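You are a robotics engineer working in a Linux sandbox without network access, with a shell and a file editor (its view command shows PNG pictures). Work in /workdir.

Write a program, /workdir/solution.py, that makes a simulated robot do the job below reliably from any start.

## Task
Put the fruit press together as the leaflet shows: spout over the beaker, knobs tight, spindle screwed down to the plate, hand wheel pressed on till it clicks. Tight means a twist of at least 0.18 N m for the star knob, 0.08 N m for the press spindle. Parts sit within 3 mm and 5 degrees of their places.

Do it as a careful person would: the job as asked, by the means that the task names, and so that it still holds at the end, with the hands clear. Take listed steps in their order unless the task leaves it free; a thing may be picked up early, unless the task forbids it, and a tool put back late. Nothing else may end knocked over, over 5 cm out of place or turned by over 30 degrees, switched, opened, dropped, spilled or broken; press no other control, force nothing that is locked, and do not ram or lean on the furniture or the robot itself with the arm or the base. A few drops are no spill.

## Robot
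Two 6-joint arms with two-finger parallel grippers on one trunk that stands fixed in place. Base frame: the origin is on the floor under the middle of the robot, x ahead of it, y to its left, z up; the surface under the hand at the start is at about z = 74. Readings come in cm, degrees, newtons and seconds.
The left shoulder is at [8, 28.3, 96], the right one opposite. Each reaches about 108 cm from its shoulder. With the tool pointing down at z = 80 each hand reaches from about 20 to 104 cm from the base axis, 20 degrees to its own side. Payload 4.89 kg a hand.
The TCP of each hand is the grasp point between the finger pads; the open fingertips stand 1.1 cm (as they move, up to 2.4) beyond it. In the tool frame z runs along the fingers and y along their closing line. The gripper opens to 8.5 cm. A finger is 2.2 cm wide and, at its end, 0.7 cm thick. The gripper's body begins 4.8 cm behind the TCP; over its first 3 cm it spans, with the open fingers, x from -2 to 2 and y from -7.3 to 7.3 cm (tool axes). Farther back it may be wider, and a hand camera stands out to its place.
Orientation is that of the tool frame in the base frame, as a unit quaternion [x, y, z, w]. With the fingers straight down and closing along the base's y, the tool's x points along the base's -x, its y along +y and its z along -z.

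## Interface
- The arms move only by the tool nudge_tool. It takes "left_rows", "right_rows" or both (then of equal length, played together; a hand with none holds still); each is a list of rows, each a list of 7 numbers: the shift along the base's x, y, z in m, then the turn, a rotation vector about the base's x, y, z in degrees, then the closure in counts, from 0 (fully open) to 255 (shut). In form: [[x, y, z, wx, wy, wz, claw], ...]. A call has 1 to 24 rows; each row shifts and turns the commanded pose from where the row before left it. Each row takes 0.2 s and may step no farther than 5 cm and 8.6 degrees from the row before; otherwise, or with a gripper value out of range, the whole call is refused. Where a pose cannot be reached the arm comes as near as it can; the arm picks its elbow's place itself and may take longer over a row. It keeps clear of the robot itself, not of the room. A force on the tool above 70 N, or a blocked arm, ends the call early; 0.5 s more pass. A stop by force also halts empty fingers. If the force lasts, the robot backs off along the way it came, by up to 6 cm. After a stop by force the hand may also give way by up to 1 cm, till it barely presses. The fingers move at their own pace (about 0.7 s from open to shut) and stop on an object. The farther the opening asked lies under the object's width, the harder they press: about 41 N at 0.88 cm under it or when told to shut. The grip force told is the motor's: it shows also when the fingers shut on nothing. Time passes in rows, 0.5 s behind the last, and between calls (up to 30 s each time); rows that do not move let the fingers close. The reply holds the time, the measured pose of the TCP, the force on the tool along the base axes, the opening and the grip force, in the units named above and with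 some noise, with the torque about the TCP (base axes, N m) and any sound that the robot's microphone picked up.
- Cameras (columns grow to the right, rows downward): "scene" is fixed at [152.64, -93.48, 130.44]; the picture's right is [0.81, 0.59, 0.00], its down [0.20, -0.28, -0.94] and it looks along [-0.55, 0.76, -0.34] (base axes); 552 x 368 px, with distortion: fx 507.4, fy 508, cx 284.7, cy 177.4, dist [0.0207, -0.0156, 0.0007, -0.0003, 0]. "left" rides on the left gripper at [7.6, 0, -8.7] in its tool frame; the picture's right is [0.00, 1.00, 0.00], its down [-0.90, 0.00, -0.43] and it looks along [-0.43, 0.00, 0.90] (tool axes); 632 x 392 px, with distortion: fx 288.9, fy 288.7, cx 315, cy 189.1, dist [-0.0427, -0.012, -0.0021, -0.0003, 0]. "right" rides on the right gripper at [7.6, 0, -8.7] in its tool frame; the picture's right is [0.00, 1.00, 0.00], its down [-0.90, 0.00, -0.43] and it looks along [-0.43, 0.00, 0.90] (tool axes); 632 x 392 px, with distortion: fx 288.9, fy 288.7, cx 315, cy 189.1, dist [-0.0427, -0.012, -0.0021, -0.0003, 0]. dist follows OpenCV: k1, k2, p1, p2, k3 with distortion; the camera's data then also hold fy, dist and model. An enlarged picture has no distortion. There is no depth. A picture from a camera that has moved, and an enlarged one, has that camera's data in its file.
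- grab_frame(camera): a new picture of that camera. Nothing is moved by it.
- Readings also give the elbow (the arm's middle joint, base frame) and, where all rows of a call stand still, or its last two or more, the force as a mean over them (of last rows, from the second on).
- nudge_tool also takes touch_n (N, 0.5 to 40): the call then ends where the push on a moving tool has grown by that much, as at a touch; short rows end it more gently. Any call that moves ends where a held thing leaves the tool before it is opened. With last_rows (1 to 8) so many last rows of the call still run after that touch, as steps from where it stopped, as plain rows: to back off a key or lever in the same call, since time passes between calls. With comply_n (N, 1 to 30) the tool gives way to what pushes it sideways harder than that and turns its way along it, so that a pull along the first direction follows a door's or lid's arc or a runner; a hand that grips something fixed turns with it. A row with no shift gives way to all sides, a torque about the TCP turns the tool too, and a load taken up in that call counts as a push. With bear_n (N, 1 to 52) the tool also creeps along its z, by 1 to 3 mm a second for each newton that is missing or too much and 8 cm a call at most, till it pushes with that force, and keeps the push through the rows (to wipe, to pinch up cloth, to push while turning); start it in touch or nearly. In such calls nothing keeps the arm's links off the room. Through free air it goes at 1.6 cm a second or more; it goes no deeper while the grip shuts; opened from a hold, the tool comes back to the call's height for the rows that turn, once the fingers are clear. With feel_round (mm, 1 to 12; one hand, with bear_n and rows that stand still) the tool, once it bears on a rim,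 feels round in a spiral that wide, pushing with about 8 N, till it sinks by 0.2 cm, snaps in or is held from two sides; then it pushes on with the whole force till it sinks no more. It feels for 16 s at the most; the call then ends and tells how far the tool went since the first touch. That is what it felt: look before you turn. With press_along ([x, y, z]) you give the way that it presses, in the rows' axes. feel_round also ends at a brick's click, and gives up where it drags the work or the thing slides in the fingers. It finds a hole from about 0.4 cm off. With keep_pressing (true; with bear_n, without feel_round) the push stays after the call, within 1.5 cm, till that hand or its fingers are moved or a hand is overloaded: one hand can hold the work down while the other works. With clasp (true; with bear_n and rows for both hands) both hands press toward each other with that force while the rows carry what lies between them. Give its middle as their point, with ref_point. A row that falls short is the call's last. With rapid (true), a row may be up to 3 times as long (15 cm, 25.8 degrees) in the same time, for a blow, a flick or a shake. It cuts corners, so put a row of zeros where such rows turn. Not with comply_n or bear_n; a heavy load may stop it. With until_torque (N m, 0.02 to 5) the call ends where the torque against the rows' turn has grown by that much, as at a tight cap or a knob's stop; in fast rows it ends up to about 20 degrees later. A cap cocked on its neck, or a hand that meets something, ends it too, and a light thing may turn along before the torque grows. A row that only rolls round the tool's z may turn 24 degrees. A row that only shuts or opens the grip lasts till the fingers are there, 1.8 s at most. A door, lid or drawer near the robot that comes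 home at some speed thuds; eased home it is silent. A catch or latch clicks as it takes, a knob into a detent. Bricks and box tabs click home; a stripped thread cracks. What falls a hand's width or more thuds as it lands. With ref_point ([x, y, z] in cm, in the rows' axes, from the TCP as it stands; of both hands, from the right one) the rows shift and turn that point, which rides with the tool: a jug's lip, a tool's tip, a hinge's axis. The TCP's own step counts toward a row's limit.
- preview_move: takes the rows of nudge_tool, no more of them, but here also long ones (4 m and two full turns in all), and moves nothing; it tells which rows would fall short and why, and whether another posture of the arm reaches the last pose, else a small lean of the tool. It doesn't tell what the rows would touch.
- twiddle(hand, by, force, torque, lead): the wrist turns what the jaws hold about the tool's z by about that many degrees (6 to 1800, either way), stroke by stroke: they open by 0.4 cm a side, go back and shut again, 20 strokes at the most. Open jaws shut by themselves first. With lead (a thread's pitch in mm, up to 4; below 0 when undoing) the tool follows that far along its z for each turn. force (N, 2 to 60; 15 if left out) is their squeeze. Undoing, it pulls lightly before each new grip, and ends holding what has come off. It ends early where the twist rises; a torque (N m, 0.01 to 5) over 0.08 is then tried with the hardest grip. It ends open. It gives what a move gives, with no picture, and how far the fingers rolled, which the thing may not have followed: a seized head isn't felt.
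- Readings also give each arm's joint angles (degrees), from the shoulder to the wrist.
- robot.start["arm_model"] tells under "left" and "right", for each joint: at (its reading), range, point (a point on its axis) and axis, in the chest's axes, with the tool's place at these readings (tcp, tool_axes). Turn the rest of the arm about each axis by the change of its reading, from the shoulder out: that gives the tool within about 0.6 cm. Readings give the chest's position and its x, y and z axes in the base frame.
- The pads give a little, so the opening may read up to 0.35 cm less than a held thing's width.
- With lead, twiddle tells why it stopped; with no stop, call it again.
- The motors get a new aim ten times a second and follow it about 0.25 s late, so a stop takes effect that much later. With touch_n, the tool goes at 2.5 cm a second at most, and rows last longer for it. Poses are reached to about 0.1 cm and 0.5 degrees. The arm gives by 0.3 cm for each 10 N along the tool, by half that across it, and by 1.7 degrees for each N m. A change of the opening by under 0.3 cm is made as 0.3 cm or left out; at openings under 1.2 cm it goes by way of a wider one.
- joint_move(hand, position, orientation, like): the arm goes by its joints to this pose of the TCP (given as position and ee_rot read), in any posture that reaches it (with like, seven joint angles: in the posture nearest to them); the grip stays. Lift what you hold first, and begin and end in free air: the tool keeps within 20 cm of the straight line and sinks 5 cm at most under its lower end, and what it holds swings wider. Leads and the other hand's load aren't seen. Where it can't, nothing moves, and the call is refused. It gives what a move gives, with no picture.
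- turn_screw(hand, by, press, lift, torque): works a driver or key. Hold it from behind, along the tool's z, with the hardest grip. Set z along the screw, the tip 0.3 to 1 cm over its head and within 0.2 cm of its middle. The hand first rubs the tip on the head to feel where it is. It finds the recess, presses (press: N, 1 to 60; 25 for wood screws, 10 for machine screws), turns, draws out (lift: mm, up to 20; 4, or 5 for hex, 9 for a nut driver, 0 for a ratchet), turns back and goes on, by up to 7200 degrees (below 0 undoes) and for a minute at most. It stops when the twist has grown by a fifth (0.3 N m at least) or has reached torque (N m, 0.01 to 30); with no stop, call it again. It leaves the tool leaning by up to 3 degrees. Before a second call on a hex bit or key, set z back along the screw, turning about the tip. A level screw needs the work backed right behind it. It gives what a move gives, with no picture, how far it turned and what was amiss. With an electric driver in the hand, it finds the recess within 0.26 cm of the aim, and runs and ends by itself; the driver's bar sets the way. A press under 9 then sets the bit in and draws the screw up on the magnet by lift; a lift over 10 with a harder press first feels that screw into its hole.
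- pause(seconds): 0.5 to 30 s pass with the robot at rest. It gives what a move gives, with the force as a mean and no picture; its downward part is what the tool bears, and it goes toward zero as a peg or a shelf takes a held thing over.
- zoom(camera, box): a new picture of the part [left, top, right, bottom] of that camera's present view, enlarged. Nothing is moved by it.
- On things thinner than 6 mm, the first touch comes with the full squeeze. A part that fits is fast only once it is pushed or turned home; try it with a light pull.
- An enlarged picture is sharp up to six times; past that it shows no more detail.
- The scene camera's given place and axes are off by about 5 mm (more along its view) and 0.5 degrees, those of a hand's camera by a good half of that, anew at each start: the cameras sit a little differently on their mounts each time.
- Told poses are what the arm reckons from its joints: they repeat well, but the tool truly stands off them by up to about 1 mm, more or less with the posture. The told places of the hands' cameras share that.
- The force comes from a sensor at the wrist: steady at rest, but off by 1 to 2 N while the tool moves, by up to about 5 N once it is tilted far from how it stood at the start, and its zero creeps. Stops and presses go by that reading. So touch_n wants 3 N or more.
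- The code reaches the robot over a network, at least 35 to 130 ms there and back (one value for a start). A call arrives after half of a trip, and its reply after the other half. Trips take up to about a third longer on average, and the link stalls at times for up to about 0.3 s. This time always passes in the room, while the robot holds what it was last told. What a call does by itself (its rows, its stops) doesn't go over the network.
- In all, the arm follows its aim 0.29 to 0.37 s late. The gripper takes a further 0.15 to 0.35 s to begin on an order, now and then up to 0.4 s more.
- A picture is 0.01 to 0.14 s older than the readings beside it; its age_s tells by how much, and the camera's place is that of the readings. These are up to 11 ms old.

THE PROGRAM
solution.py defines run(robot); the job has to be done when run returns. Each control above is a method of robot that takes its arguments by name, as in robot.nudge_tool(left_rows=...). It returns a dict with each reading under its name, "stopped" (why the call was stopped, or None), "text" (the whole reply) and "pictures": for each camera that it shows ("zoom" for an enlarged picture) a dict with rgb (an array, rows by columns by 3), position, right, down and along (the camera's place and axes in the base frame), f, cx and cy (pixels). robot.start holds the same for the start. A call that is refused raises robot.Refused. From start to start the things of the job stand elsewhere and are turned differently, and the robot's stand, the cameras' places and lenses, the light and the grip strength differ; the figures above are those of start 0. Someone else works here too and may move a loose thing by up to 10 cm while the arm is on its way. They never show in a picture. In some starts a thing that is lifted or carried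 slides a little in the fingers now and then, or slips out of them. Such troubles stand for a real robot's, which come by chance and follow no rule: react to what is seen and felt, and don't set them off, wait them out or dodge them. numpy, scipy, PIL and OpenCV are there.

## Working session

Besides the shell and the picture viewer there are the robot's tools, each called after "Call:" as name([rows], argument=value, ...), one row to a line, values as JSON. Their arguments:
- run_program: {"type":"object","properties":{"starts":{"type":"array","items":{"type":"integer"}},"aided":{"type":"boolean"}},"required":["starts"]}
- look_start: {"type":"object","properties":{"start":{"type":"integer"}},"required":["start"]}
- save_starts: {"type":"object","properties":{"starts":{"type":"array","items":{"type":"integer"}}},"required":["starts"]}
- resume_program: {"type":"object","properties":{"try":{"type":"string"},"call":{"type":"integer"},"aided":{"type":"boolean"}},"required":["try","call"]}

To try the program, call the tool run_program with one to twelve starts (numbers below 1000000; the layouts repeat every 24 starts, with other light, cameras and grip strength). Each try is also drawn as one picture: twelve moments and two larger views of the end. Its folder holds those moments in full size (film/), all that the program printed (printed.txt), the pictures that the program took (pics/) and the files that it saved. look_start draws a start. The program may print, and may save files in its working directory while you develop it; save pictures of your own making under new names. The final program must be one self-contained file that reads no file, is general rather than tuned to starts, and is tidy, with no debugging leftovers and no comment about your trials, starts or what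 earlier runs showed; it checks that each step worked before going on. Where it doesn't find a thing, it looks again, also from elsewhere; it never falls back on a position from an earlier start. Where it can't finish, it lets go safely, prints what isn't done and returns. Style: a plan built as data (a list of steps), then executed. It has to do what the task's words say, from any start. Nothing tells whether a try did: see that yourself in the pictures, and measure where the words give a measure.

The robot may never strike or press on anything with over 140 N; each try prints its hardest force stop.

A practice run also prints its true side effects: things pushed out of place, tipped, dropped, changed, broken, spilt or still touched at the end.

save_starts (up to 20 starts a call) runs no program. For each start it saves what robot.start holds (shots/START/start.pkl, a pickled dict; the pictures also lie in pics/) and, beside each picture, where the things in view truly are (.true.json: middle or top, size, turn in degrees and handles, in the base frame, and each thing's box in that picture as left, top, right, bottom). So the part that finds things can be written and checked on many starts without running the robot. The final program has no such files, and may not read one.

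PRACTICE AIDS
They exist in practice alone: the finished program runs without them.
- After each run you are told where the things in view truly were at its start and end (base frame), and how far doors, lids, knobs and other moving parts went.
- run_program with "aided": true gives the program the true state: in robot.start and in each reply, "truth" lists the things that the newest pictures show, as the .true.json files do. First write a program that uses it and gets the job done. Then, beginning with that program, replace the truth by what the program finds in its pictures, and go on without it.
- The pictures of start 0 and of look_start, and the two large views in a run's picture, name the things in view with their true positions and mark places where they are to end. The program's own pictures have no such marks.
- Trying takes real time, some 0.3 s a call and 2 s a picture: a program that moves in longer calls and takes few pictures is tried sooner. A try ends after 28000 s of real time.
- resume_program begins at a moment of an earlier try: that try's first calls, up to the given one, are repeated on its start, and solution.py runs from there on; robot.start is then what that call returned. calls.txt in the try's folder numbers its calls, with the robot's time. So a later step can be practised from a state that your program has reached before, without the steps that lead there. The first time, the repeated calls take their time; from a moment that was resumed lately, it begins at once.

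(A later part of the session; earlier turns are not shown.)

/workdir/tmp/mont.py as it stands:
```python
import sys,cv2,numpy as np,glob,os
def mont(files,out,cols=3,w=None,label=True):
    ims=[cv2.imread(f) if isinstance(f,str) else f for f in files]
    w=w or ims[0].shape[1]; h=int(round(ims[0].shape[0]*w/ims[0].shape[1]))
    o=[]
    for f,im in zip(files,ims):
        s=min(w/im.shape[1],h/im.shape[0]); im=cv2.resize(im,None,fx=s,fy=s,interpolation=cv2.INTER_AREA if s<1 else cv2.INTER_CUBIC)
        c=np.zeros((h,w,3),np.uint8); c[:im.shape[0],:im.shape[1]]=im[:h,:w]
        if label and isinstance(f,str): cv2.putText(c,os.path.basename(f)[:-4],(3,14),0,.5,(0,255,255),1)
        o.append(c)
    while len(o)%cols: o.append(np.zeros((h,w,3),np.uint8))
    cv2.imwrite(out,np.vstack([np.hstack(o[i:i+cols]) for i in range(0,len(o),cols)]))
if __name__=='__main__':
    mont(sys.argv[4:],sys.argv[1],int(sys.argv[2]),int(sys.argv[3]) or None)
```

```bash
cd /workdir; sed 's/  */ /g; s/ \[\]$//; s/ {}//' runs/011*/log.txt | grep -v -E 'foot \[59.[12], -0.8, 82.2\] -82|^open|^lift|^hover|57.3, -16.6, 75.8|^left_|^right_|^chest' | cut -c1-300
```

```text
first t 140.9 [63.71 -8.82 93.17] gap 3.48 grip 41.6 F [ 6.2 2.7 -1.3] M [ 0.09 -0.44 0.04] q7 165.0
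back t 145.7 [63.52 -8.83 93.16] gap 4.28 grip 0.1 F [-0.4 -0.6 -0.4] M [ 0.09 -0.04 0.02] q7 -165.3
fw t 150.0 [63.53 -8.89 93.04] gap 3.48 grip 20.9 F [ 2.1 -2. 0.9] M [ 0.02 -0.12 0.03] q7 164.8
 TRUE star knob [63.6, -8.8, 91.0] 123.0 0 [90.0, 92.1]
back t 154.6 [63.48 -8.86 93. ] gap 4.32 grip 0.1 F [-0.7 -0.3 0.2] M [ 0.05 -0.11 0.02] q7 -165.3
fw t 158.9 [63.51 -8.93 92.91] gap 3.48 grip 20.2 F [-0.6 -4.4 -0.3] M [ 0.1 -0.1 0.04] q7 164.9
 TRUE star knob [63.6, -8.8, 90.9] 153.0 0 [89.9, 92.0]
back t 163.2 [63.55 -8.83 92.85] gap 4.32 grip 0.1 F [-0.8 -0.6 -0.1] M [ 0.08 -0.11 0.01] q7 -165.3
fw t 167.6 [63.55 -8.93 92.74] gap 3.48 grip 20.0 F [ 2.5 -2.4 -0.9] M [ 0.15 -0.02 0.04] q7 164.9
 TRUE star knob [63.6, -8.8, 90.8] -177.0 0 [89.7, 91.8]
back t 172.0 [63.5 -8.83 92.71] gap 4.32 grip 0.1 F [-0.5 -1.3 -0.5] M [ 0.17 -0.05 0.01] q7 -165.3
fw t 176.5 [63.52 -8.93 92.59] gap 3.48 grip 20.7 F [-0.2 -3.6 0.3] M [-0.05 -0.09 0.04] q7 165.0
 TRUE star knob [63.6, -8.8, 90.7] -148.0 0 [89.6, 91.7]
back t 180.7 [63.52 -8.86 92.56] gap 4.32 grip 0.0 F [-0.1 -0.6 -0.2] M [0.08 0. 0.02] q7 -165.2
fw t 185.2 [63.57 -8.91 92.44] gap 3.48 grip 20.0 F [ 2.2 -3.1 0.6] M [ 0.26 -0.01 0.04] q7 164.9
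 TRUE star knob [63.6, -8.8, 90.6] -118.0 0 [89.5, 91.6]
tw t 217.7 [63.63 -8.85 92.41] gap 5.2 grip 0.1 F [-0.2 -1.1 -0.2] M [ 0.14 -0.01 0. ] q7 79.6 the twist at the wrist rose to the torque asked for ['fingers rolled: 315.0', 'strokes: 4', 'stopped: the twist at the wrist rose to the torque asked for']
 TRUE star knob [63.6, -8.8, 90.4] -107.0 0 [89.4, 91.5]
shut t 221.2 [63.64 -8.84 92.43] gap 3.48 grip 41.7 F [-0.5 0.2 0.9] M [-0.11 -0.14 0.18] q7 0.9
half t 222.5 [63.63 -8.84 92.42] gap 3.48 grip 42.0 F [-1. -2.5 1.2] M [ 0.4 0.02 -0.02] q7 1.1
 TRUE star knob [63.6, -8.8, 90.4] -107.0 0 [89.4, 91.5]
half t 223.9 [63.63 -8.84 92.41] gap 3.48 grip 41.5 F [-0.5 -2. 1.7] M [0. 0. 0.13] q7 1.3
 TRUE star knob [63.6, -8.8, 90.4] -107.0 0 [89.4, 91.5]
half t 225.3 [63.63 -8.85 92.4 ] gap 3.48 grip 41.3 F [-0.9 -2.7 1.2] M [0.38 0.01 0.07] q7 2.0
 TRUE star knob [63.6, -8.8, 90.4] -108.0 0 [89.4, 91.5]
half t 226.7 [63.62 -8.84 92.39] gap 3.48 grip 42.2 F [-0.7 -0.3 0.9] M [ 0.35 -0.02 0.43] q7 2.7
 TRUE star knob [63.6, -8.8, 90.4] -108.0 0 [89.4, 91.5]
grip spindle t 236.6 [ 57.83 -26.03 82.79] gap 2.96 grip 41.9 F [ 0.1 -0.6 0.6] M [0.13 0.06 0.02] q7 -5.4
 TRUE press spindle [58.0, -26.0, 81.8] -90.0 0 [77.8, 85.9]
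 TRUE press spindle [62.6, -0.3, 97.0] -90.0 1 [92.9, 101.1]
touch t 246.4 [62.45 -0.35 97.39] gap 2.96 grip 41.8 F [-0.6 -1.2 1.1] M [ 0.15 -0.07 0.03] q7 17.2 stopped in row 15 (right hand): the force on the tool changed by as much as
 dz 0.4190212484968754
 TRUE press spindle [62.6, -0.3, 93.5] -90.0 1 [89.4, 97.5]
first t 248.6 [62.45 -0.34 97.34] gap 2.96 grip 41.8 F [-0.3 -0.9 -1.1] M [ 0.13 -0.04 0. ] q7 164.9
 TRUE press spindle [62.3, -0.4, 93.4] 122.0 1 [89.3, 97.5]
back t 252.8 [62.42 -0.39 97.26] gap 3.88 grip 0.0 F [ 0.2 -1.3 -0.1] M [0.18 0.02 0. ] q7 -164.9
 TRUE press spindle [62.3, -0.3, 92.4] 117.0 0 [88.4, 96.5]
fw t 258.2 [62.41 -0.39 97.13] gap 2.96 grip 19.8 F [-0.2 -0.9 2.4] M [ 0.02 -0.07 0.02] q7 165.3
 TRUE press spindle [62.3, -0.3, 92.3] 146.0 0 [88.2, 96.3]
back t 262.6 [62.4 -0.36 97. ] gap 3.84 grip 0.0 F [-0.1 -1. 0.5] M [ 0.15 -0.01 0.01] q7 -165.0
 TRUE press spindle [62.3, -0.3, 92.3] 146.0 0 [88.2, 96.3]
fw t 268.1 [62.4 -0.39 96.85] gap 3.0 grip 19.7 F [-0.5 -1.3 2.5] M [ 0.12 -0.08 0.03] q7 165.1
 TRUE press spindle [62.3, -0.3, 92.1] 176.0 0 [88.0, 96.2]
back t 272.3 [62.37 -0.37 96.66] gap 3.8 grip 0.1 F [-0.1 -0.7 0.4] M [0.09 0. 0.01] q7 -164.9
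 TRUE press spindle [62.3, -0.3, 92.1] 176.0 0 [88.0, 96.2]
fw t 277.7 [62.36 -0.4 96.52] gap 2.96 grip 20.1 F [-2.1 -4.3 2.8] M [0.14 0.03 0.04] q7 165.2
 TRUE press spindle [62.3, -0.3, 91.9] -154.0 0 [87.9, 96.0]
tw t 324.4 [62.37 -0.4 96.12] gap 4.48 grip 0.0 F [-0.2 -1.1 0. ] M [ 0.17 -0.02 0.01] q7 145.2 ['fingers rolled: 720.0', 'strokes: 5']
 TRUE pressing plate [62.5, -0.2, 85.6] -90.0 0 [84.0, 87.2]
 TRUE press spindle [62.3, -0.3, 91.6] -153.0 0 [87.5, 95.6]
tw t 373.8 [62.38 -0.4 95.93] gap 4.48 grip 0.0 F [-0.1 -0.7 0.1] M [0.09 0. 0. ] q7 -0.8 the twist at the wrist rose to the torque asked for ['fingers rolled: 444.0', 'strokes: 5', 'stopped: the twist at the wrist rose to the torque asked for']
 TRUE pressing plate [62.5, -0.2, 85.6] -90.0 0 [84.0, 87.2]
 TRUE press spindle [62.3, -0.3, 91.3] 122.0 0 [87.3, 95.4]
grip wheel t 384.4 [ 66.36 -31.84 78.48] gap 2.56 grip 41.1 F [-0.3 -0.9 0.2] M [ 0.16 -0.02 0. ] q7 -10.8
 TRUE hand wheel [66.5, -31.8, 79.1] -89.0 1 [77.7, 80.6]
 TRUE hand wheel [62.4, -0.3, 100.4] -89.0 1 [98.9, 101.8]
touch t 395.1 [62.35 -0.34 98.95] gap 2.56 grip 41.9 F [-0.3 -1.2 0.1] M [0.07 0.06 0.01] q7 17.3 stopped in row 15 (right hand): the force on the tool changed by as much as
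 dz 0.29912287450430597
 TRUE hand wheel [62.5, -0.2, 96.7] -89.0 0 [95.2, 98.1]
push t 397.0 [62.31 -0.34 98.77] gap 2.56 grip 41.5 F [-1.1 -3.2 -1.7] M [ 0.09 0.17 -0.01] q7 17.3 stopped in row 6 (right hand): the force on the tool changed by as much as
 TRUE hand wheel [62.4, -0.3, 96.5] -89.0 0 [95.0, 97.9]
push t 400.1 [62.3 -0.4 98.13] gap 2.56 grip 42.0 F [-1.6 -2.9 1.5] M [-0.03 0.09 0.02] q7 17.4 stopped in row 12 (right hand): the force on the tool changed by as much as
 TRUE hand wheel [62.4, -0.3, 95.9] -89.0 0 [94.4, 97.3]
push t 401.9 [62.28 -0.41 98.12] gap 2.56 grip 42.3 F [-0.4 -1.5 1.8] M [0.09 0.01 0.02] q7 17.3 stopped in row 6 (right hand): the force on the tool changed by as much as
 TRUE hand wheel [62.4, -0.3, 95.8] -90.0 0 [94.4, 97.3]
push t 403.7 [62.3 -0.4 98.13] gap 2.56 grip 41.6 F [-2.3 -3.3 1.6] M [-0.02 0.05 0.02] q7 17.4 stopped in row 5 (right hand): the force on the tool changed by as much as
 TRUE hand wheel [62.4, -0.3, 95.9] -90.0 0 [94.4, 97.3]
push t 405.6 [62.29 -0.41 98.12] gap 2.56 grip 42.2 F [-0.1 -1.4 1.8] M [0.04 0.08 0.02] q7 17.3 stopped in row 6 (right hand): the force on the tool changed by as much as
 TRUE hand wheel [62.4, -0.3, 95.8] -90.0 0 [94.4, 97.3]
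push t 407.4 [62.29 -0.41 98.12] gap 2.56 grip 42.6 F [-0.5 -1.6 1.7] M [0.06 0.01 0.02] q7 17.3 stopped in row 6 (right hand): the force on the tool changed by as much as
 TRUE hand wheel [62.4, -0.3, 95.8] -90.0 0 [94.4, 97.3]
push t 409.2 [62.29 -0.41 98.12] gap 2.56 grip 41.5 F [-0.3 -1.3 1.8] M [0.01 0.07 0.03] q7 17.3 stopped in row 5 (right hand): the force on the tool changed by as much as
 TRUE hand wheel [62.4, -0.3, 95.8] -90.0 0 [94.4, 97.3]
push t 411.0 [62.29 -0.41 98.12] gap 2.56 grip 41.9 F [-0.4 -1.4 1.7] M [0.04 0.03 0.02] q7 17.3 stopped in row 5 (right hand): the force on the tool changed by as much as
 TRUE hand wheel [62.4, -0.3, 95.8] -90.0 0 [94.4, 97.3]
 TRUE press spindle [62.3, -0.3, 91.3] 122.0 0 [87.3, 95.4]
 TRUE hand wheel [62.4, -0.3, 95.8] -89.0 0 [94.4, 97.2]
```

```bash
cd /workdir; ls; ls src tmp exp runs; wc -l src/*; cat src/00_head.py src/10_geometry.py
```

```text
exp
pics
runs
shots
solution.py
src
start0
tmp
exp:
base.py

runs:
003_start1
004_start22
005_start23
006_start23
007_start9
008_start9
009_start9
010_start9
011_start9

src:
00_head.py
10_geometry.py
20_parts.py
30_vision.py

tmp:
bundle.py
dev.py
fing.py
kin.py
m.png
m2.png
meas0.py
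meas1.py
meas2.py
meas3.py
mont.py
mount9.pkl
ov.py
ov.txt
ov_left0.png
ov_left1.png
ov_right0.png
ov_right1.png
ov_scene0.png
ov_scene1.png
tr.py
   12 src/00_head.py
  181 src/10_geometry.py
  104 src/20_parts.py
  129 src/30_vision.py
  426 total
"""Puts the fruit press together in the leaflet's order.

Lengths are in cm, angles in degrees and forces in N. A pose is a 4 x 4 matrix.
"""
import itertools
from dataclasses import dataclass, field

import cv2
import numpy as np
from scipy import ndimage
from scipy.spatial.transform import Rotation

# ---------------------------------------------------------------- geometry

X, Y, Z = np.eye(3)
inv = np.linalg.inv
norm = np.linalg.norm


def unit(v):
    return v / np.maximum(norm(v, axis=-1, keepdims=True), 1e-9)


def shift(x, y, z):
    pose = np.eye(4)
    pose[:3, 3] = x, y, z
    return pose


def turn(axis, degrees=1.0):
    """The pose that turns by the rotation vector axis * degrees."""
    pose = np.eye(4)
    pose[:3, :3] = cv2.Rodrigues(np.radians(degrees) * np.asarray(axis, float))[0]
    return pose


def place_of(pose):
    return pose[:3, 3]


def put_at(pose, point):
    return shift(*(point - place_of(pose))) @ pose


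def apply(pose, points):
    return points @ pose[:3, :3].T + pose[:3, 3]


def rotation_of(pose):
    return Rotation.from_matrix(pose[:3, :3]).as_rotvec(degrees=True)


def yaw_of(pose):
    return np.degrees(np.arctan2(pose[1, 0], pose[0, 0]))


def angle_between(a, b):
    return np.degrees(np.arctan2(norm(np.cross(a, b)), a @ b))


def tilt_of(pose):
    return angle_between(pose[:3, 2], Z)


def wrap(degrees, period=360.0):
    return (degrees + period / 2) % period - period / 2


def difference(start, end):
    """The shift and the rotation vector, in base axes, from one pose to another."""
    return place_of(end) - place_of(start), rotation_of(end @ inv(start))


def slab(start, step, low, high):
    """Where the rays start + t * step enter and leave the range low..high."""
    step = np.where(np.abs(step) < 1e-9, 1e-9, step)
    a, b = (low - start) / step, (high - start) / step
    return np.minimum(a, b), np.maximum(a, b)


class Tube:
    """An upright cylinder, hollow if it has a bore."""

    def __init__(self, radius, low, high, bore=0.0, at=(0.0, 0.0)):
        self.radius, self.low, self.high, self.bore = radius, low, high, bore
        self.at = np.array(at)

    def distance(self, points):
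        r = np.hypot(points[:, 0] - self.at[0], points[:, 1] - self.at[1])
        side = np.maximum(r - self.radius, self.bore - r) if self.bore else r - self.radius
        end = np.maximum(points[:, 2] - self.high, self.low - points[:, 2])
        return np.where((side > 0) & (end > 0), np.hypot(side, end), np.maximum(side, end))

    def blocks(self, points, rays):
        near, far = slab(points[:, 2], rays[:, 2], self.low, self.high)
        p, d = points[:, :2] - self.at, rays[:, :2]
        a, b = (d * d).sum(1) + 1e-12, (p * d).sum(1)
        root = np.sqrt(np.maximum(b * b - a * ((p * p).sum(1) - self.radius ** 2), 0))
        near = np.maximum(np.maximum(near, 0), (-b - root) / a)
        far = np.minimum(np.minimum(far, 1), (-b + root) / a)
        widest = np.maximum(norm(p + near[:, None] * d, axis=1), norm(p + far[:, None] * d, axis=1))
        return (near < far) & (widest >= self.bore)


class Box:
    """A box along the axes, given by its range on each of them."""

    def __init__(self, x, y, z):
        self.low, self.high = np.sort(np.array([x, y, z], float)).T

    def distance(self, points):
        outside = np.maximum(points - self.high, self.low - points)
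        return norm(np.maximum(outside, 0), axis=1) + np.minimum(outside.max(1), 0)

    def blocks(self, points, rays):
        near, far = slab(points, rays, self.low, self.high)
        return np.maximum(near.max(1), 0) < np.minimum(far.min(1), 1)


def circle(radius, at=(0.0, 0.0), lobes=0, depth=0.0, hole=False):
    """Points and outward normals of a circle, which may be scalloped into lobes."""
    count = 12 * int(np.clip(np.ceil(radius * 1.5), 2, 8)) + 6 * lobes
    angle = (np.arange(count) + 0.5) * 2 * np.pi / count
    r = radius - depth * (1 - np.cos(lobes * angle)) / 2
    slope = depth * lobes * np.sin(lobes * angle) / 2
    out = np.stack([np.cos(angle), np.sin(angle)], 1)
    normals = unit(r[:, None] * out + slope[:, None] * out[:, ::-1] * [-1, 1])
    return at + r[:, None] * out, -normals if hole else normals


def polygon(corners, step=0.5, spare=0.2):
    """Points and outward normals of an anticlockwise polygon, sparing its corners."""
    corners = np.array(corners, float)
    points, normals = [], []
    for a, b in zip(corners, np.roll(corners, -1, 0)):
        length, way = norm(b - a), unit(b - a)
        for s in np.linspace(spare, length - spare, max(4, int(length / step))):
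            points.append(a + s * way)
            normals.append([way[1], -way[0]])
    return np.array(points), np.array(normals)


def rectangle(x, y, **spacing):
    return polygon([(x[0], y[0]), (x[1], y[0]), (x[1], y[1]), (x[0], y[1])], **spacing)


class Wall:
    """An outline drawn up from low to high, whose edges are sought in pictures.

    With a colour only its silhouette counts, as the place where that colour ends.
    """

    def __init__(self, outline, low, high, colour=None, fillet=0.0, use="top bottom sides"):
        points, normals = outline
        self.normals = np.c_[normals, np.zeros(len(normals))]
        self.points = np.c_[points, np.zeros(len(points))]
        self.low, self.high, self.colour, self.fillet, self.use = low, high, colour, fillet, use

    def edges(self, eye):
        """Yields edge points as seen from eye, and the outward directions across them."""
        for name, height, up in ("top", self.high, Z), ("bottom", self.low, -Z):
            if name in self.use:
                core = self.points + height * Z - self.fillet * (self.normals + up)
                sight = unit(eye - core)
                across = unit(np.cross(np.cross(self.normals, Z), sight))
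                across *= np.sign((across * (self.normals + up)).sum(1) + 1e-9)[:, None]
                side, end = (sight * self.normals).sum(1) > 0, sight @ up > 0
                shown = side ^ end if self.colour else side | end
                yield (core + self.fillet * across)[shown], across[shown]
        if "sides" in self.use:
            facing = ((eye - self.points) * self.normals).sum(1)
            count = int(np.clip((self.high - self.low) / 0.2, 4, 16))
            heights = np.linspace(self.low + self.fillet, self.high - self.fillet, count + 2)[1:-1]
            for i in np.flatnonzero(facing * np.roll(facing, 1) < 0):
                share = facing[i] / (facing[i] - facing[i - 1])
                point = self.points[i] + share * (self.points[i - 1] - self.points[i])
                across = unit(np.cross(Z, eye - point))
                across *= np.sign(across @ (self.normals[i] + self.normals[i - 1]))
                yield point + heights[:, None] * Z, np.tile(across, (count, 1))


class Line:
    """A straight stretch of a silhouette that is always seen from the same side."""

    def __init__(self, start, end, outward, colour):
        self.points, self.way = np.linspace(start, end, 6), np.subtract(end, start)
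        self.outward, self.colour = np.array(outward), colour

    def edges(self, eye):
        across = unit(np.cross(self.way, eye - self.points))
        yield self.points, across * np.sign(across @ self.outward)[:, None]
```

```bash
cd /workdir; cat src/20_parts.py src/30_vision.py
```

```text
# ---------------------------------------------------------------- the parts

@dataclass
class Shape:
    """Solids that take up room, walls that show as edges, and (shape, pose) members."""

    solids: list = ()
    walls: list = ()
    members: list = ()

    def distance(self, points):
        return np.min([solid.distance(points) for solid in self.solids]
                      + [shape.distance(apply(inv(pose), points)) for shape, pose in self.members], axis=0)

    def blocks(self, points, eye):
        blocked = np.zeros(len(points), bool)
        for solid in self.solids:
            blocked |= solid.blocks(points, eye - points)
        for shape, pose in self.members:
            back = inv(pose)
            blocked |= shape.blocks(apply(back, points), apply(back, eye))
        return blocked

    def edges(self, eye):
        for wall in self.walls:
            for points, across in wall.edges(eye):
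                yield points, across, np.full(len(points), wall)
        for shape, pose in self.members:
            for points, across, walls in shape.edges(apply(inv(pose), eye)):
                yield apply(pose, points), across @ pose[:3, :3].T, walls


def fingertip(gap):
    """How far the fingertips stand beyond the TCP at an opening."""
    return np.sqrt(5.75 ** 2 - (gap / 2 - 0.55) ** 2) - 3.3


FINGER = Shape(
    [Box((-1.1, 1.1), (0, 0.7), (-3.75, -0.25)), Box((-0.9, 0.9), (0, 0.7), (-1, 0)),
     Box((-1.1, 1.1), (0.5, 1.5), (-5, -0.7)), Box((-0.6, 2), (0.1, 4.5), (-9, -4.1))],
    [Line((-0.6, 0, 0), (0.6, 0, 0), (0, -1, 1), "dark"), Line((-1.1, 0, -3.4), (-1.1, 0, -0.6), (-1, -1, 0), "dark"),
     Line((1.0, 0.12, -0.1), (1.0, 0.5, -0.1), (1, 0, 1), "dark"),
     Line((-1.1, 0.06, -3.75), (-1.1, 0.22, -3.75), (-1, 0, -1), "dark")])


def fingers(gap):
    """The two fingers in the tool frame."""
    pose = shift(0, gap / 2, fingertip(gap))
    return Shape(members=[(FINGER, pose), (FINGER, turn(Z, 180) @ pose)])


POST_X = 8.5
RING_Y = -10.0
POSTS = [(-POST_X, 0.0), (POST_X, 0.0)]
FOOT_CORNERS = [(10.5, -4), (10.5, 4), (4, 7), (-4, 7), (-10.5, 4), (-10.5, -4), (-3.5, -13.6), (3.5, -13.6)]

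SHAPES = {
    "foot": Shape(
        [Box((-10.5, 10.5), (-4, 4), (0, 1.0)), Tube(7, 0, 1.0), Tube(7, 0, 1.0, at=(0, -6.5)),
         Tube(4.25, 0, 4.0), Tube(4.25, 0, 4.7, bore=3.8)]
        + [Tube(r, 0, top, at=at) for at in POSTS for r, top in ((1.15, 1.7), (0.78, 14.0), (0.38, 16.4))],
        [Wall(polygon(FOOT_CORNERS, 0.7, 1.0), 0, 1.0, "red", 0.1),
         Wall(circle(4.28), 1.8, 4.7, use="top"), Wall(circle(3.78, hole=True), 4.0, 4.7, use="top"),
         Wall(circle(2.74, (0, RING_Y), hole=True), 1.0, 1.25, use="top")]
        + [Wall(circle(1.2, at), 1.0, 1.7, "steel") for at in POSTS]
        + [Wall(circle(0.8, at), 2.2, 14.0, use="top sides") for at in POSTS]
        + [Wall(circle(0.39, at), 14.1, 16.3, use="sides") for at in POSTS]),
    "beaker": Shape(
        [Tube(2.5, 0, 3.4, bore=2.35), Tube(2.5, 0, 0.2)],
        [Wall(circle(2.5), 0, 3.4), Wall(circle(2.35, hole=True), 0.2, 3.4, use="top")]),
    "pan": Shape(
        [Tube(3.5, 0, 0.6), Tube(6.5, 0.6, 0.9), Tube(6.5, 0.6, 2.7, bore=6.35), Box((-0.9, 0.9), (-9.8, -6.4), (0.5, 1.5))],
        [Wall(circle(6.55), 0.6, 2.7), Wall(circle(6.35, hole=True), 0.9, 2.7, use="top"),
         Wall(rectangle((-0.9, 0.9), (-9.8, -6.5), step=0.2), 0.5, 1.5, use="top bottom")]),
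    "basket": Shape(
        [Tube(5.15, 0, 7.0, bore=4.7), Tube(5.15, 0, 4.8)],
        [Wall(circle(5.27), 0, 7.0, use="top bottom"), Wall(circle(4.7, hole=True), 4.8, 7.0, use="top"),
         Wall(circle(5.4), 1.0, 1.8, use="top bottom"), Wall(circle(5.4), 5.3, 6.1, use="top bottom")]),
    "plate": Shape(
        [Tube(4.55, 0, 1.0), Tube(1.9, 0, 1.2), Tube(1.3, 0, 3.2)],
        [Wall(circle(4.55), 0, 1.0, "wood", 0.1), Wall(circle(1.9), 1.0, 1.2, "steel", use="top bottom"),
         Wall(circle(1.3), 1.2, 3.2, fillet=0.1, use="top sides")]),
    "beam": Shape(
        [Box((-10, 10), (-1.5, 1.5), (0, 1.4))],
        [Wall(rectangle((-10, 10), (-1.5, 1.5), step=0.35), 0, 1.4, "red", use="top bottom"),
         Wall(circle(0.72, hole=True), 0, 1.4, use="top")]
        + [Wall(circle(0.45, at, hole=True), 0, 1.4, use="top") for at in POSTS]),
    "knob": Shape(
        [Tube(0.85, 0, 0.8), Tube(1.55, 0.85, 2.05)],
        [Wall(circle(1.75, lobes=6, depth=0.27), 0.8, 2.1, "dark", 0.2), Wall(circle(0.85), 0, 0.8, "dark", use="bottom sides")]),
    "spindle": Shape(
        [Tube(0.65, 0, 5.7), Tube(1.45, 5.7, 6.9), Tube(0.5, 6.9, 8.1)],
        [Wall(circle(0.68), 0, 5.7, fillet=0.1, use="bottom sides"), Wall(circle(1.48), 5.7, 6.9, "brass"),
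         Wall(circle(0.5), 6.9, 8.1, fillet=0.1, use="top sides")]),
    "wheel": Shape(
        [Tube(1.3, 0, 2.8), Tube(3.82, 0.38, 1.02, bore=3.18)],
        [Wall(circle(3.95), 0.25, 1.15, "dark", 0.45, "top bottom"), Wall(circle(3.05, hole=True), 0.25, 1.15, "dark", 0.45, "top bottom"),
         Wall(circle(1.3), 1.0, 2.8, fillet=0.1, use="top sides")]),
    "holder": Shape(
        [Tube(1.6, 0, 2.4, bore=0.8)],
        [Wall(circle(1.6), 0, 2.4, "wood", 0.1), Wall(circle(0.8, hole=True), 0, 2.4, use="top")]),
}


# ---------------------------------------------------------------- fitting shapes to pictures

def contrast(a, b):
    return (a - b) / (a + b + 12)


TINTS = {
    "red": lambda r, g, b: 1.5 * contrast(r, g),
    "wood": lambda r, g, b: contrast(r, b),
    "brass": lambda r, g, b: contrast(g, b),
    "steel": lambda r, g, b: contrast(b, r),
    "dark": lambda r, g, b: -0.7 * np.log(np.maximum(r, b) + 12),
}


class View:
    """An undistorted picture, the pose of its camera and the (shape, pose) pairs that hide things in it."""

    def __init__(self, picture, mount=np.eye(4), screens=()):
        self.rgb = cv2.GaussianBlur(picture["rgb"].astype(np.float32), (0, 0), 0.8)
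        self.f, self.centre = picture["f"], np.array([picture["cx"], picture["cy"]])
        self.size = np.array(self.rgb.shape[1::-1])
        axes = np.array([picture["right"], picture["down"], picture["along"]]).T
        self.told = shift(*picture["position"]) @ turn(Rotation.from_matrix(axes).as_rotvec(degrees=True))
        self.pose = self.told @ mount
        self.screens = list(screens)

    def project(self, points):
        """Pixels and depths of points."""
        local = (points - place_of(self.pose)) @ self.pose[:3, :3]
        depth = np.maximum(local[..., 2], 1e-3)
        return self.centre + self.f * local[..., :2] / depth[..., None], depth

    def shows(self, pixels, margin=3):
        return ((pixels >= margin) & (pixels < self.size - margin)).all(-1)

    def sample(self, pixels):
        pixels = pixels.astype(np.float32)
        return cv2.remap(self.rgb, pixels[..., 0], pixels[..., 1], cv2.INTER_LINEAR, borderMode=cv2.BORDER_REPLICATE)

    def hidden(self, points, screens=()):
        return Shape(members=[*self.screens, *screens]).blocks(points, place_of(self.pose))


class Trace:
    """The visible edge points of a posed shape, each paired with an edge in the picture within reach."""

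    def __init__(self, view, shape, pose, reach, screens=()):
        eye = apply(inv(pose), place_of(view.pose))
        points, across, walls = (np.concatenate(column) for column in zip(*shape.edges(eye)))
        pixels, depth = view.project(apply(pose, points))
        beside = apply(pose, points + 0.05 * across + 0.1 * unit(eye - points))
        shown = view.shows(pixels) & (depth > 3) & ~view.hidden(beside, [(shape, pose), *screens])
        self.view, self.points, self.walls = view, points[shown], walls[shown]
        self.normals = unit(view.project(beside[shown])[0] - pixels[shown])
        self.scale = depth[shown] / view.f
        self.targets, self.strength = pixels[shown], np.zeros(shown.sum())
        if shown.any():
            self.search(reach)

    def search(self, reach):
        span = np.maximum(reach / self.scale, 2.5)[:, None]
        steps = np.arange(-int(np.median(span)) - 3, int(np.median(span)) + 4)
        profile = self.view.sample(self.targets[:, None] + steps[:, None] * self.normals[:, None])
        slope = norm(np.gradient(np.log(profile + 25), axis=1), axis=2)
        for wall in set(self.walls):
            if wall.colour:
                own = self.walls == wall
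                slope[own] = -np.gradient(TINTS[wall.colour](*np.moveaxis(profile[own], 2, 0)), axis=1)
        before, middle, after = slope[:, :-2], slope[:, 1:-1], slope[:, 2:]
        peak = np.where((middle >= before) & (middle > after) & (middle > 0.012), middle, 0)
        strength = peak / (peak + 0.03)
        best = np.arange(len(peak)), np.argmax(strength * np.exp(-(steps[1:-1] / span) ** 2), axis=1)
        bend = np.minimum(before[best] - 2 * middle[best] + after[best], -1e-6)
        offset = steps[1:-1][best[1]] + np.clip((before[best] - after[best]) / (2 * bend), -0.5, 0.5)
        self.targets = self.targets + offset[:, None] * self.normals
        self.strength = strength[best]

    def errors(self, pose):
        """How far, in cm, each point lies from its edge if the shape has this pose."""
        pixels, _ = self.view.project(apply(pose, self.points))
        return ((pixels - self.targets) * self.normals).sum(1) * self.scale

    def hits(self, pose):
        near = np.exp(-(self.errors(pose) / np.maximum(0.06, 1.2 * self.scale)) ** 2)
        return near * np.minimum(1, 2 * self.strength)


def robust_step(errors, strength, width, count, prior=None):
    """One Gauss-Newton step for errors(step), with far outliers left out and prior(step) as a weak pull."""
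    def linearise(function):
        base = function(np.zeros(count))
        return np.stack([function(1e-3 * e) - base for e in np.eye(count)], 1) / 1e-3, base

    slopes, base = linearise(errors)
    weight = np.sqrt(strength) / (1 + (base / width) ** 2) / (3 * width)
    slopes, base = slopes * weight[:, None], base * weight
    if prior:
        more_slopes, more = linearise(prior)
        slopes, base = np.r_[slopes, more_slopes], np.r_[base, more]
    return -np.linalg.solve(slopes.T @ slopes + 1e-3 * np.eye(count), slopes.T @ base)


def stepped(pose, step):
    """The pose shifted by step[:3] and turned on the spot by the rotation vector step[3:]."""
    return put_at(turn(step[3:]) @ pose, place_of(pose) + step[:3])


def fit(sightings, guess, spread=(1, 1, 1, 20, 20, 20), reaches=(0.8, 0.6, 0.4, 0.3, 0.2, 0.12, 0.08, 0.08), screens=()):
    """The pose that lays the shape's edges on the pictures' edges, and the share of them that are met.

    spread tells how far the guess may be off, along and about the base axes.
    """
    pose = guess
    for reach in reaches:
        traces = [Trace(view, shape, pose, reach, screens) for view, shape in sightings]
        strength = np.concatenate([trace.strength for trace in traces])
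        if len(strength) < 12:
            return pose, 0.0
        for _ in range(2):
            def errors(step):
                moved = stepped(pose, step)
                return np.concatenate([trace.errors(moved) for trace in traces])

            off = np.concatenate(difference(guess, pose))
            pose = stepped(pose, robust_step(errors, strength, reach / 2, 6, lambda step: (off + step) / spread))
    return pose, float(np.concatenate([trace.hits(pose) for trace in traces]).mean())
```

```bash
cd /workdir; cat exp/base.py; cat tmp/dev.py; cat tmp/tr.py; tail -30 runs/011_start9/calls.txt
```

```text
import numpy as np, cv2, pickle, time, json, sys
from scipy.spatial.transform import Rotation as Ro
np.set_printoptions(precision=2,suppress=True,linewidth=200)
LOG=open('log.txt','w')
def log(*a): print(*a,file=LOG,flush=True)
def rot(axis,deg):
    a=np.array(axis,float); return Ro.from_rotvec(a/np.linalg.norm(a)*np.radians(deg)).as_matrix()
X,Y,Z=np.eye(3)
DOWN=np.diag([-1.,1,-1])
def pose(p,R=np.eye(3)):
    T=np.eye(4);T[:3,:3]=R;T[:3,3]=p;return T
def tool(p,yaw=0,tilt=0):
    return pose(p,rot(Z,yaw)@rot(Y,-tilt)@DOWN)
SHOTS=[]
class Arm:
    def __init__(s,robot,side):
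        s.robot=robot;s.side=side;s.read(robot.start if side+'_position' in robot.start else robot.pause(seconds=0.5));s.claw=255 if s.grip>5 else max(0,(8.5-s.gap)*30)
    def read(s,r):
        h=s.side;s.r=r
        s.T=pose(r[h+'_position'],Ro.from_quat(r[h+'_ee_rot']).as_matrix());s.gap=r[h+'_finger_gap'];s.F=np.array(r[h+'_wrist_force']);s.M=np.array(r[h+'_ft_torque']);s.grip=r[h+'_grip_force'];s.q=r[h+'_joint angles']
        return r
    def say(s,tag=''):
        r=s.r
        ex=[l for l in r['text'].split('\n') if not any(l.startswith(w) for w in ['left_','right_','chest','clock','left joints','right joints'])]
        log(tag,'t',r['clock'],s.T[:3,3],'gap',s.gap,'grip',s.grip,'F',s.F,'M',s.M,'q7',s.q[6],(r['stopped'] or '')[:75],[e[:400] for e in ex if not e.startswith('stopped in')])
    def rows(s,rows,**k):
        for i in range(0,len(rows),24):
            r=s.read(s.robot.nudge_tool(**{s.side+'_rows':[[float(v) for v in w] for w in rows[i:i+24]]},**k))
            if r['stopped']: break
        return r
    def go(s,*Ts,step=3.5,turn=8,still=0,**k):
        rows=[];A=s.T
        for B in Ts:
            d=B[:3,3]-A[:3,3];w=Ro.from_matrix(B[:3,:3]@A[:3,:3].T).as_rotvec(degrees=True)
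            n=max(1,int(np.ceil(max(np.linalg.norm(d)/step,np.linalg.norm(w)/turn))))
            rows+=[[*(d/n/100),*(w/n),s.claw]]*n;A=B
        rows+=[[0]*6+[s.claw]]*still
        return s.rows(rows,**k)
    def by(s,d,**k):
        return s.go(pose(d)@s.T,**k)
    def open(s,gap):
        s.claw=float(np.clip((8.5-gap)*30,0,255));return s.rows([[0]*6+[s.claw]])
    def snap(s,tag,at=None,rad=None,cam=None):
        cam=cam or s.side
        if at is None:
            r=s.robot.grab_frame(camera=cam);p=r['pictures'][cam]
        else:
            if cam=='scene':
                c=s.robot.start['pictures'].get('scene') or s.robot.grab_frame(camera='scene')['pictures']['scene'];s.robot.start['pictures']['scene']=c
                q=np.array([c['right'],c['down'],c['along']])@(np.array(at)-c['position']);f,cx,cy,W,H=c['f'],c['cx'],c['cy'],552,368
            else:
                C=s.T@CAM;q=C[:3,:3].T@(np.array(at)-C[:3,3]);f,cx,cy,W,H=288.9,315,189.1,632,392
            u=cx+f*q[0]/q[2];v=cy+f*q[1]/q[2];e=f*rad/q[2]
            r=s.robot.zoom(camera=cam,box=[int(max(0,u-e)),int(max(0,v-e)),int(min(W,u+e)),int(min(H,v+e))]);p=r['pictures']['zoom']
        SHOTS.append(dict(tag=tag,cam=cam,pic=p,T=s.T.copy(),q=s.q,gap=s.gap,truth=r.get('truth')))
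        cv2.imwrite(f's{len(SHOTS)-1:02d}_{tag}.png',p['rgb'][...,::-1])
        pickle.dump(SHOTS,open('shots.pkl','wb'))
        return r
CAM=pose([7.6,0,-8.7],np.array([[0,1,0],[-0.9024,0,-0.4309],[-0.4309,0,0.9024]]).T)
def things(r,name): return [t for t in r['truth'] if t['name']==name]
def view(at,dist,yaw,tilt=0):
    R=tool([0,0,0],yaw,tilt);C=R@CAM
    return pose(np.array(at)-dist*C[:3,2]-C[:3,3])@R
def tip(g): return np.sqrt(5.75**2-(g/2-.55)**2)-3.3
def tr(robot,*names):
    r=robot.grab_frame(camera='scene')
    for t in r['truth']:
        if any(t['name'].endswith(n) for n in names): log('    TRUE',t['name'],t['centre'],t['yaw'],t['tilt'],t['foot_top_z'],{k:v for k,v in t.items() if k not in('name','centre','yaw','tilt','foot_top_z','size')})
def up(T,z): return pose([0,0,z-T[2,3]])@T
def pick(A,p,yaw,w,name,high=100):
    T=tool([p[0],p[1],p[2]+tip(w)],yaw);A.claw=max(0,(8.5-w-2)*30)
    A.go(up(A.T,high),up(T,high),pose([0,0,6])@T);A.snap('pre_'+name,p,7);A.go(T,step=1.5);A.open(0);A.say('grip '+name)
    A.go(pose([0,0,3])@T,step=1,still=3);A.say('lift');tr(A.robot,name);A.snap('held_'+name,A.T[:3,3]-[0,0,3],6)
def put(A,p,yaw,w,name,high=100,rel=True):
    T=tool([p[0],p[1],p[2]+tip(w)],yaw)
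    A.go(up(A.T,high),up(T,high),pose([0,0,4])@T,still=2);A.say('hover');A.snap('hov_'+name,A.T[:3,3]-[0,0,5],7);A.snap('hovf_'+name);tr(A.robot,name)
    A.go(pose([0,0,-.6])@T,step=.3,touch_n=5);A.say('touch');log('  dz',A.T[2,3]-T[2,3]);tr(A.robot,name,'foot')
    if rel:
        A.open(w+1.2);A.say('open');A.go(up(A.T,high));tr(A.robot,name,'foot');A.snap('set_'+name,p,8)
FOOT=pose([62.35,-.38,74],rot(Z,-81.9))
def ft(x,y,z): return (FOOT@[x,y,z,1])[:3]
def roll(A,deg,dz=0,gap=None,rate=23.5,**k):
    """clockwise from above by deg"""
    rows=[]
    if gap is not None: A.claw=(8.5-gap)*30;rows=[[0]*6+[A.claw]]
    n=int(np.ceil(abs(deg)/rate))
    return A.rows(rows+[[0,0,dz/n/100,0,0,-deg/n,A.claw]]*n,**k)
import glob,pickle,sys,time,json,os
sys.path.insert(0,'/workdir/tmp')
from mont import mont
exec(''.join(open(f).read() for f in sorted(glob.glob('/workdir/src/*.py'))))
np.set_printoptions(precision=3,suppress=True,linewidth=200)
NAMES={'foot':'fruit press foot','beaker':'juice beaker','pan':'juice pan','basket':'press basket','plate':'pressing plate','beam':'cross beam','knob':'star knob','spindle':'press spindle','wheel':'hand wheel'}
def draw(view,items,sc=1,im=None):
    im=cv2.resize(np.clip(view.rgb,0,255).astype(np.uint8)[...,::-1],None,fx=sc,fy=sc,interpolation=cv2.INTER_CUBIC).copy()
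    for shape,pose in items:
        t=Trace(view,shape,pose,0.1,[i for i in items if i[1] is not pose])
        px,_=view.project(apply(pose,t.points));h=t.hits(pose)
        for p,k in zip(px,h):
            cv2.circle(im,tuple(int(v) for v in np.round(((p+.5)*sc-.5)*16)),20,(0,255,0) if k>.5 else (255,0,255),-1,cv2.LINE_AA,4)
    return im
def desc(p): return f"{place_of(p)} yaw {yaw_of(p):.2f} tilt {tilt_of(p):.2f}"
def dims(shape,obs,reach=0.15):
    """obs: list of (view,pose). per wall: dr, dlow, dhigh"""
    for i,w in enumerate(shape.walls):
        A=[];b=[];W=[]
        for v,pose in obs:
            t=Trace(v,shape,pose,reach);m=t.walls==w
            if not m.any(): continue
            e0=t.errors(pose);P=t.points.copy()
            near=np.argmin(norm(P[:,None,:2]-w.points[None,:,:2],axis=2),1)
            t.points=P+0.01*w.normals[near];dr=(t.errors(pose)-e0)/0.01
            t.points=P+0.01*Z;dz=(t.errors(pose)-e0)/0.01
            top=P[:,2]>(w.low+w.high)/2
            A.append(np.c_[dr,dz*~top,dz*top][m]);b.append(e0[m]);W.append(t.strength[m])
        if not A: continue
        A=np.concatenate(A);b=np.concatenate(b);W=np.concatenate(W);x=np.zeros(3)
        for s in [.1,.06,.04,.03,.03]:
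            ww=np.sqrt(W)/(1+((b+A@x)/s)**2);H=(A*ww[:,None]).T@(A*ww[:,None])+.02*np.eye(3);x=-np.linalg.solve(H,(A*ww[:,None]).T@(b*ww))
        print('   wall',i,'n',len(b),'dr %.3f low %.3f high %.3f'%(x[0],w.low+x[1],w.high+x[2]),'sd',0.03*np.sqrt(np.diag(inv(H))),'med',np.median(abs(b+A@x)).round(3))
import pickle,json
def truth(s):
    th={}
    for cam in ['scene','left','right']:
        for t in json.load(open(f'/workdir/shots/{s}/pics/000_{cam}.true.json'))['things']:
            th[(t['name'],tuple(t['centre']))]=t
    return list(th.values())
if __name__=='__main__':
  for n in ['fruit press foot','juice beaker','juice pan','press basket','pressing plate','cross beam','star knob','press spindle','hand wheel','fruit press leaflet']:
    print('==',n, {tuple(t['size']) for s in range(24) for t in truth(s) if t['name']==n})
    print(' | '.join(f"{s}: {t['centre'][0]},{t['centre'][1]},{t['centre'][2]} y{t['yaw']:.0f}"+(f" T{t['tilt']}" if t['tilt'] else '') for s in range(24) for t in truth(s) if t['name']==n))
173 384.4 s nudge_tool
174 386.3 s nudge_tool
175 386.4 s grab_frame
176 386.5 s zoom
177 391.2 s nudge_tool
178 391.3 s zoom
179 391.4 s grab_frame
180 391.5 s grab_frame
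181 395.1 s nudge_tool
182 395.2 s grab_frame
183 397.0 s nudge_tool
184 397.1 s grab_frame
185 400.1 s nudge_tool
186 400.2 s grab_frame
187 401.9 s nudge_tool
188 402.0 s grab_frame
189 403.7 s nudge_tool
190 403.8 s grab_frame
191 405.6 s nudge_tool
192 405.7 s grab_frame
193 407.4 s nudge_tool
194 407.5 s grab_frame
195 409.2 s nudge_tool
196 409.3 s grab_frame
197 411.0 s nudge_tool
198 411.1 s grab_frame
199 412.4 s nudge_tool
200 413.5 s nudge_tool
201 413.6 s grab_frame
202 413.6 s zoom
```

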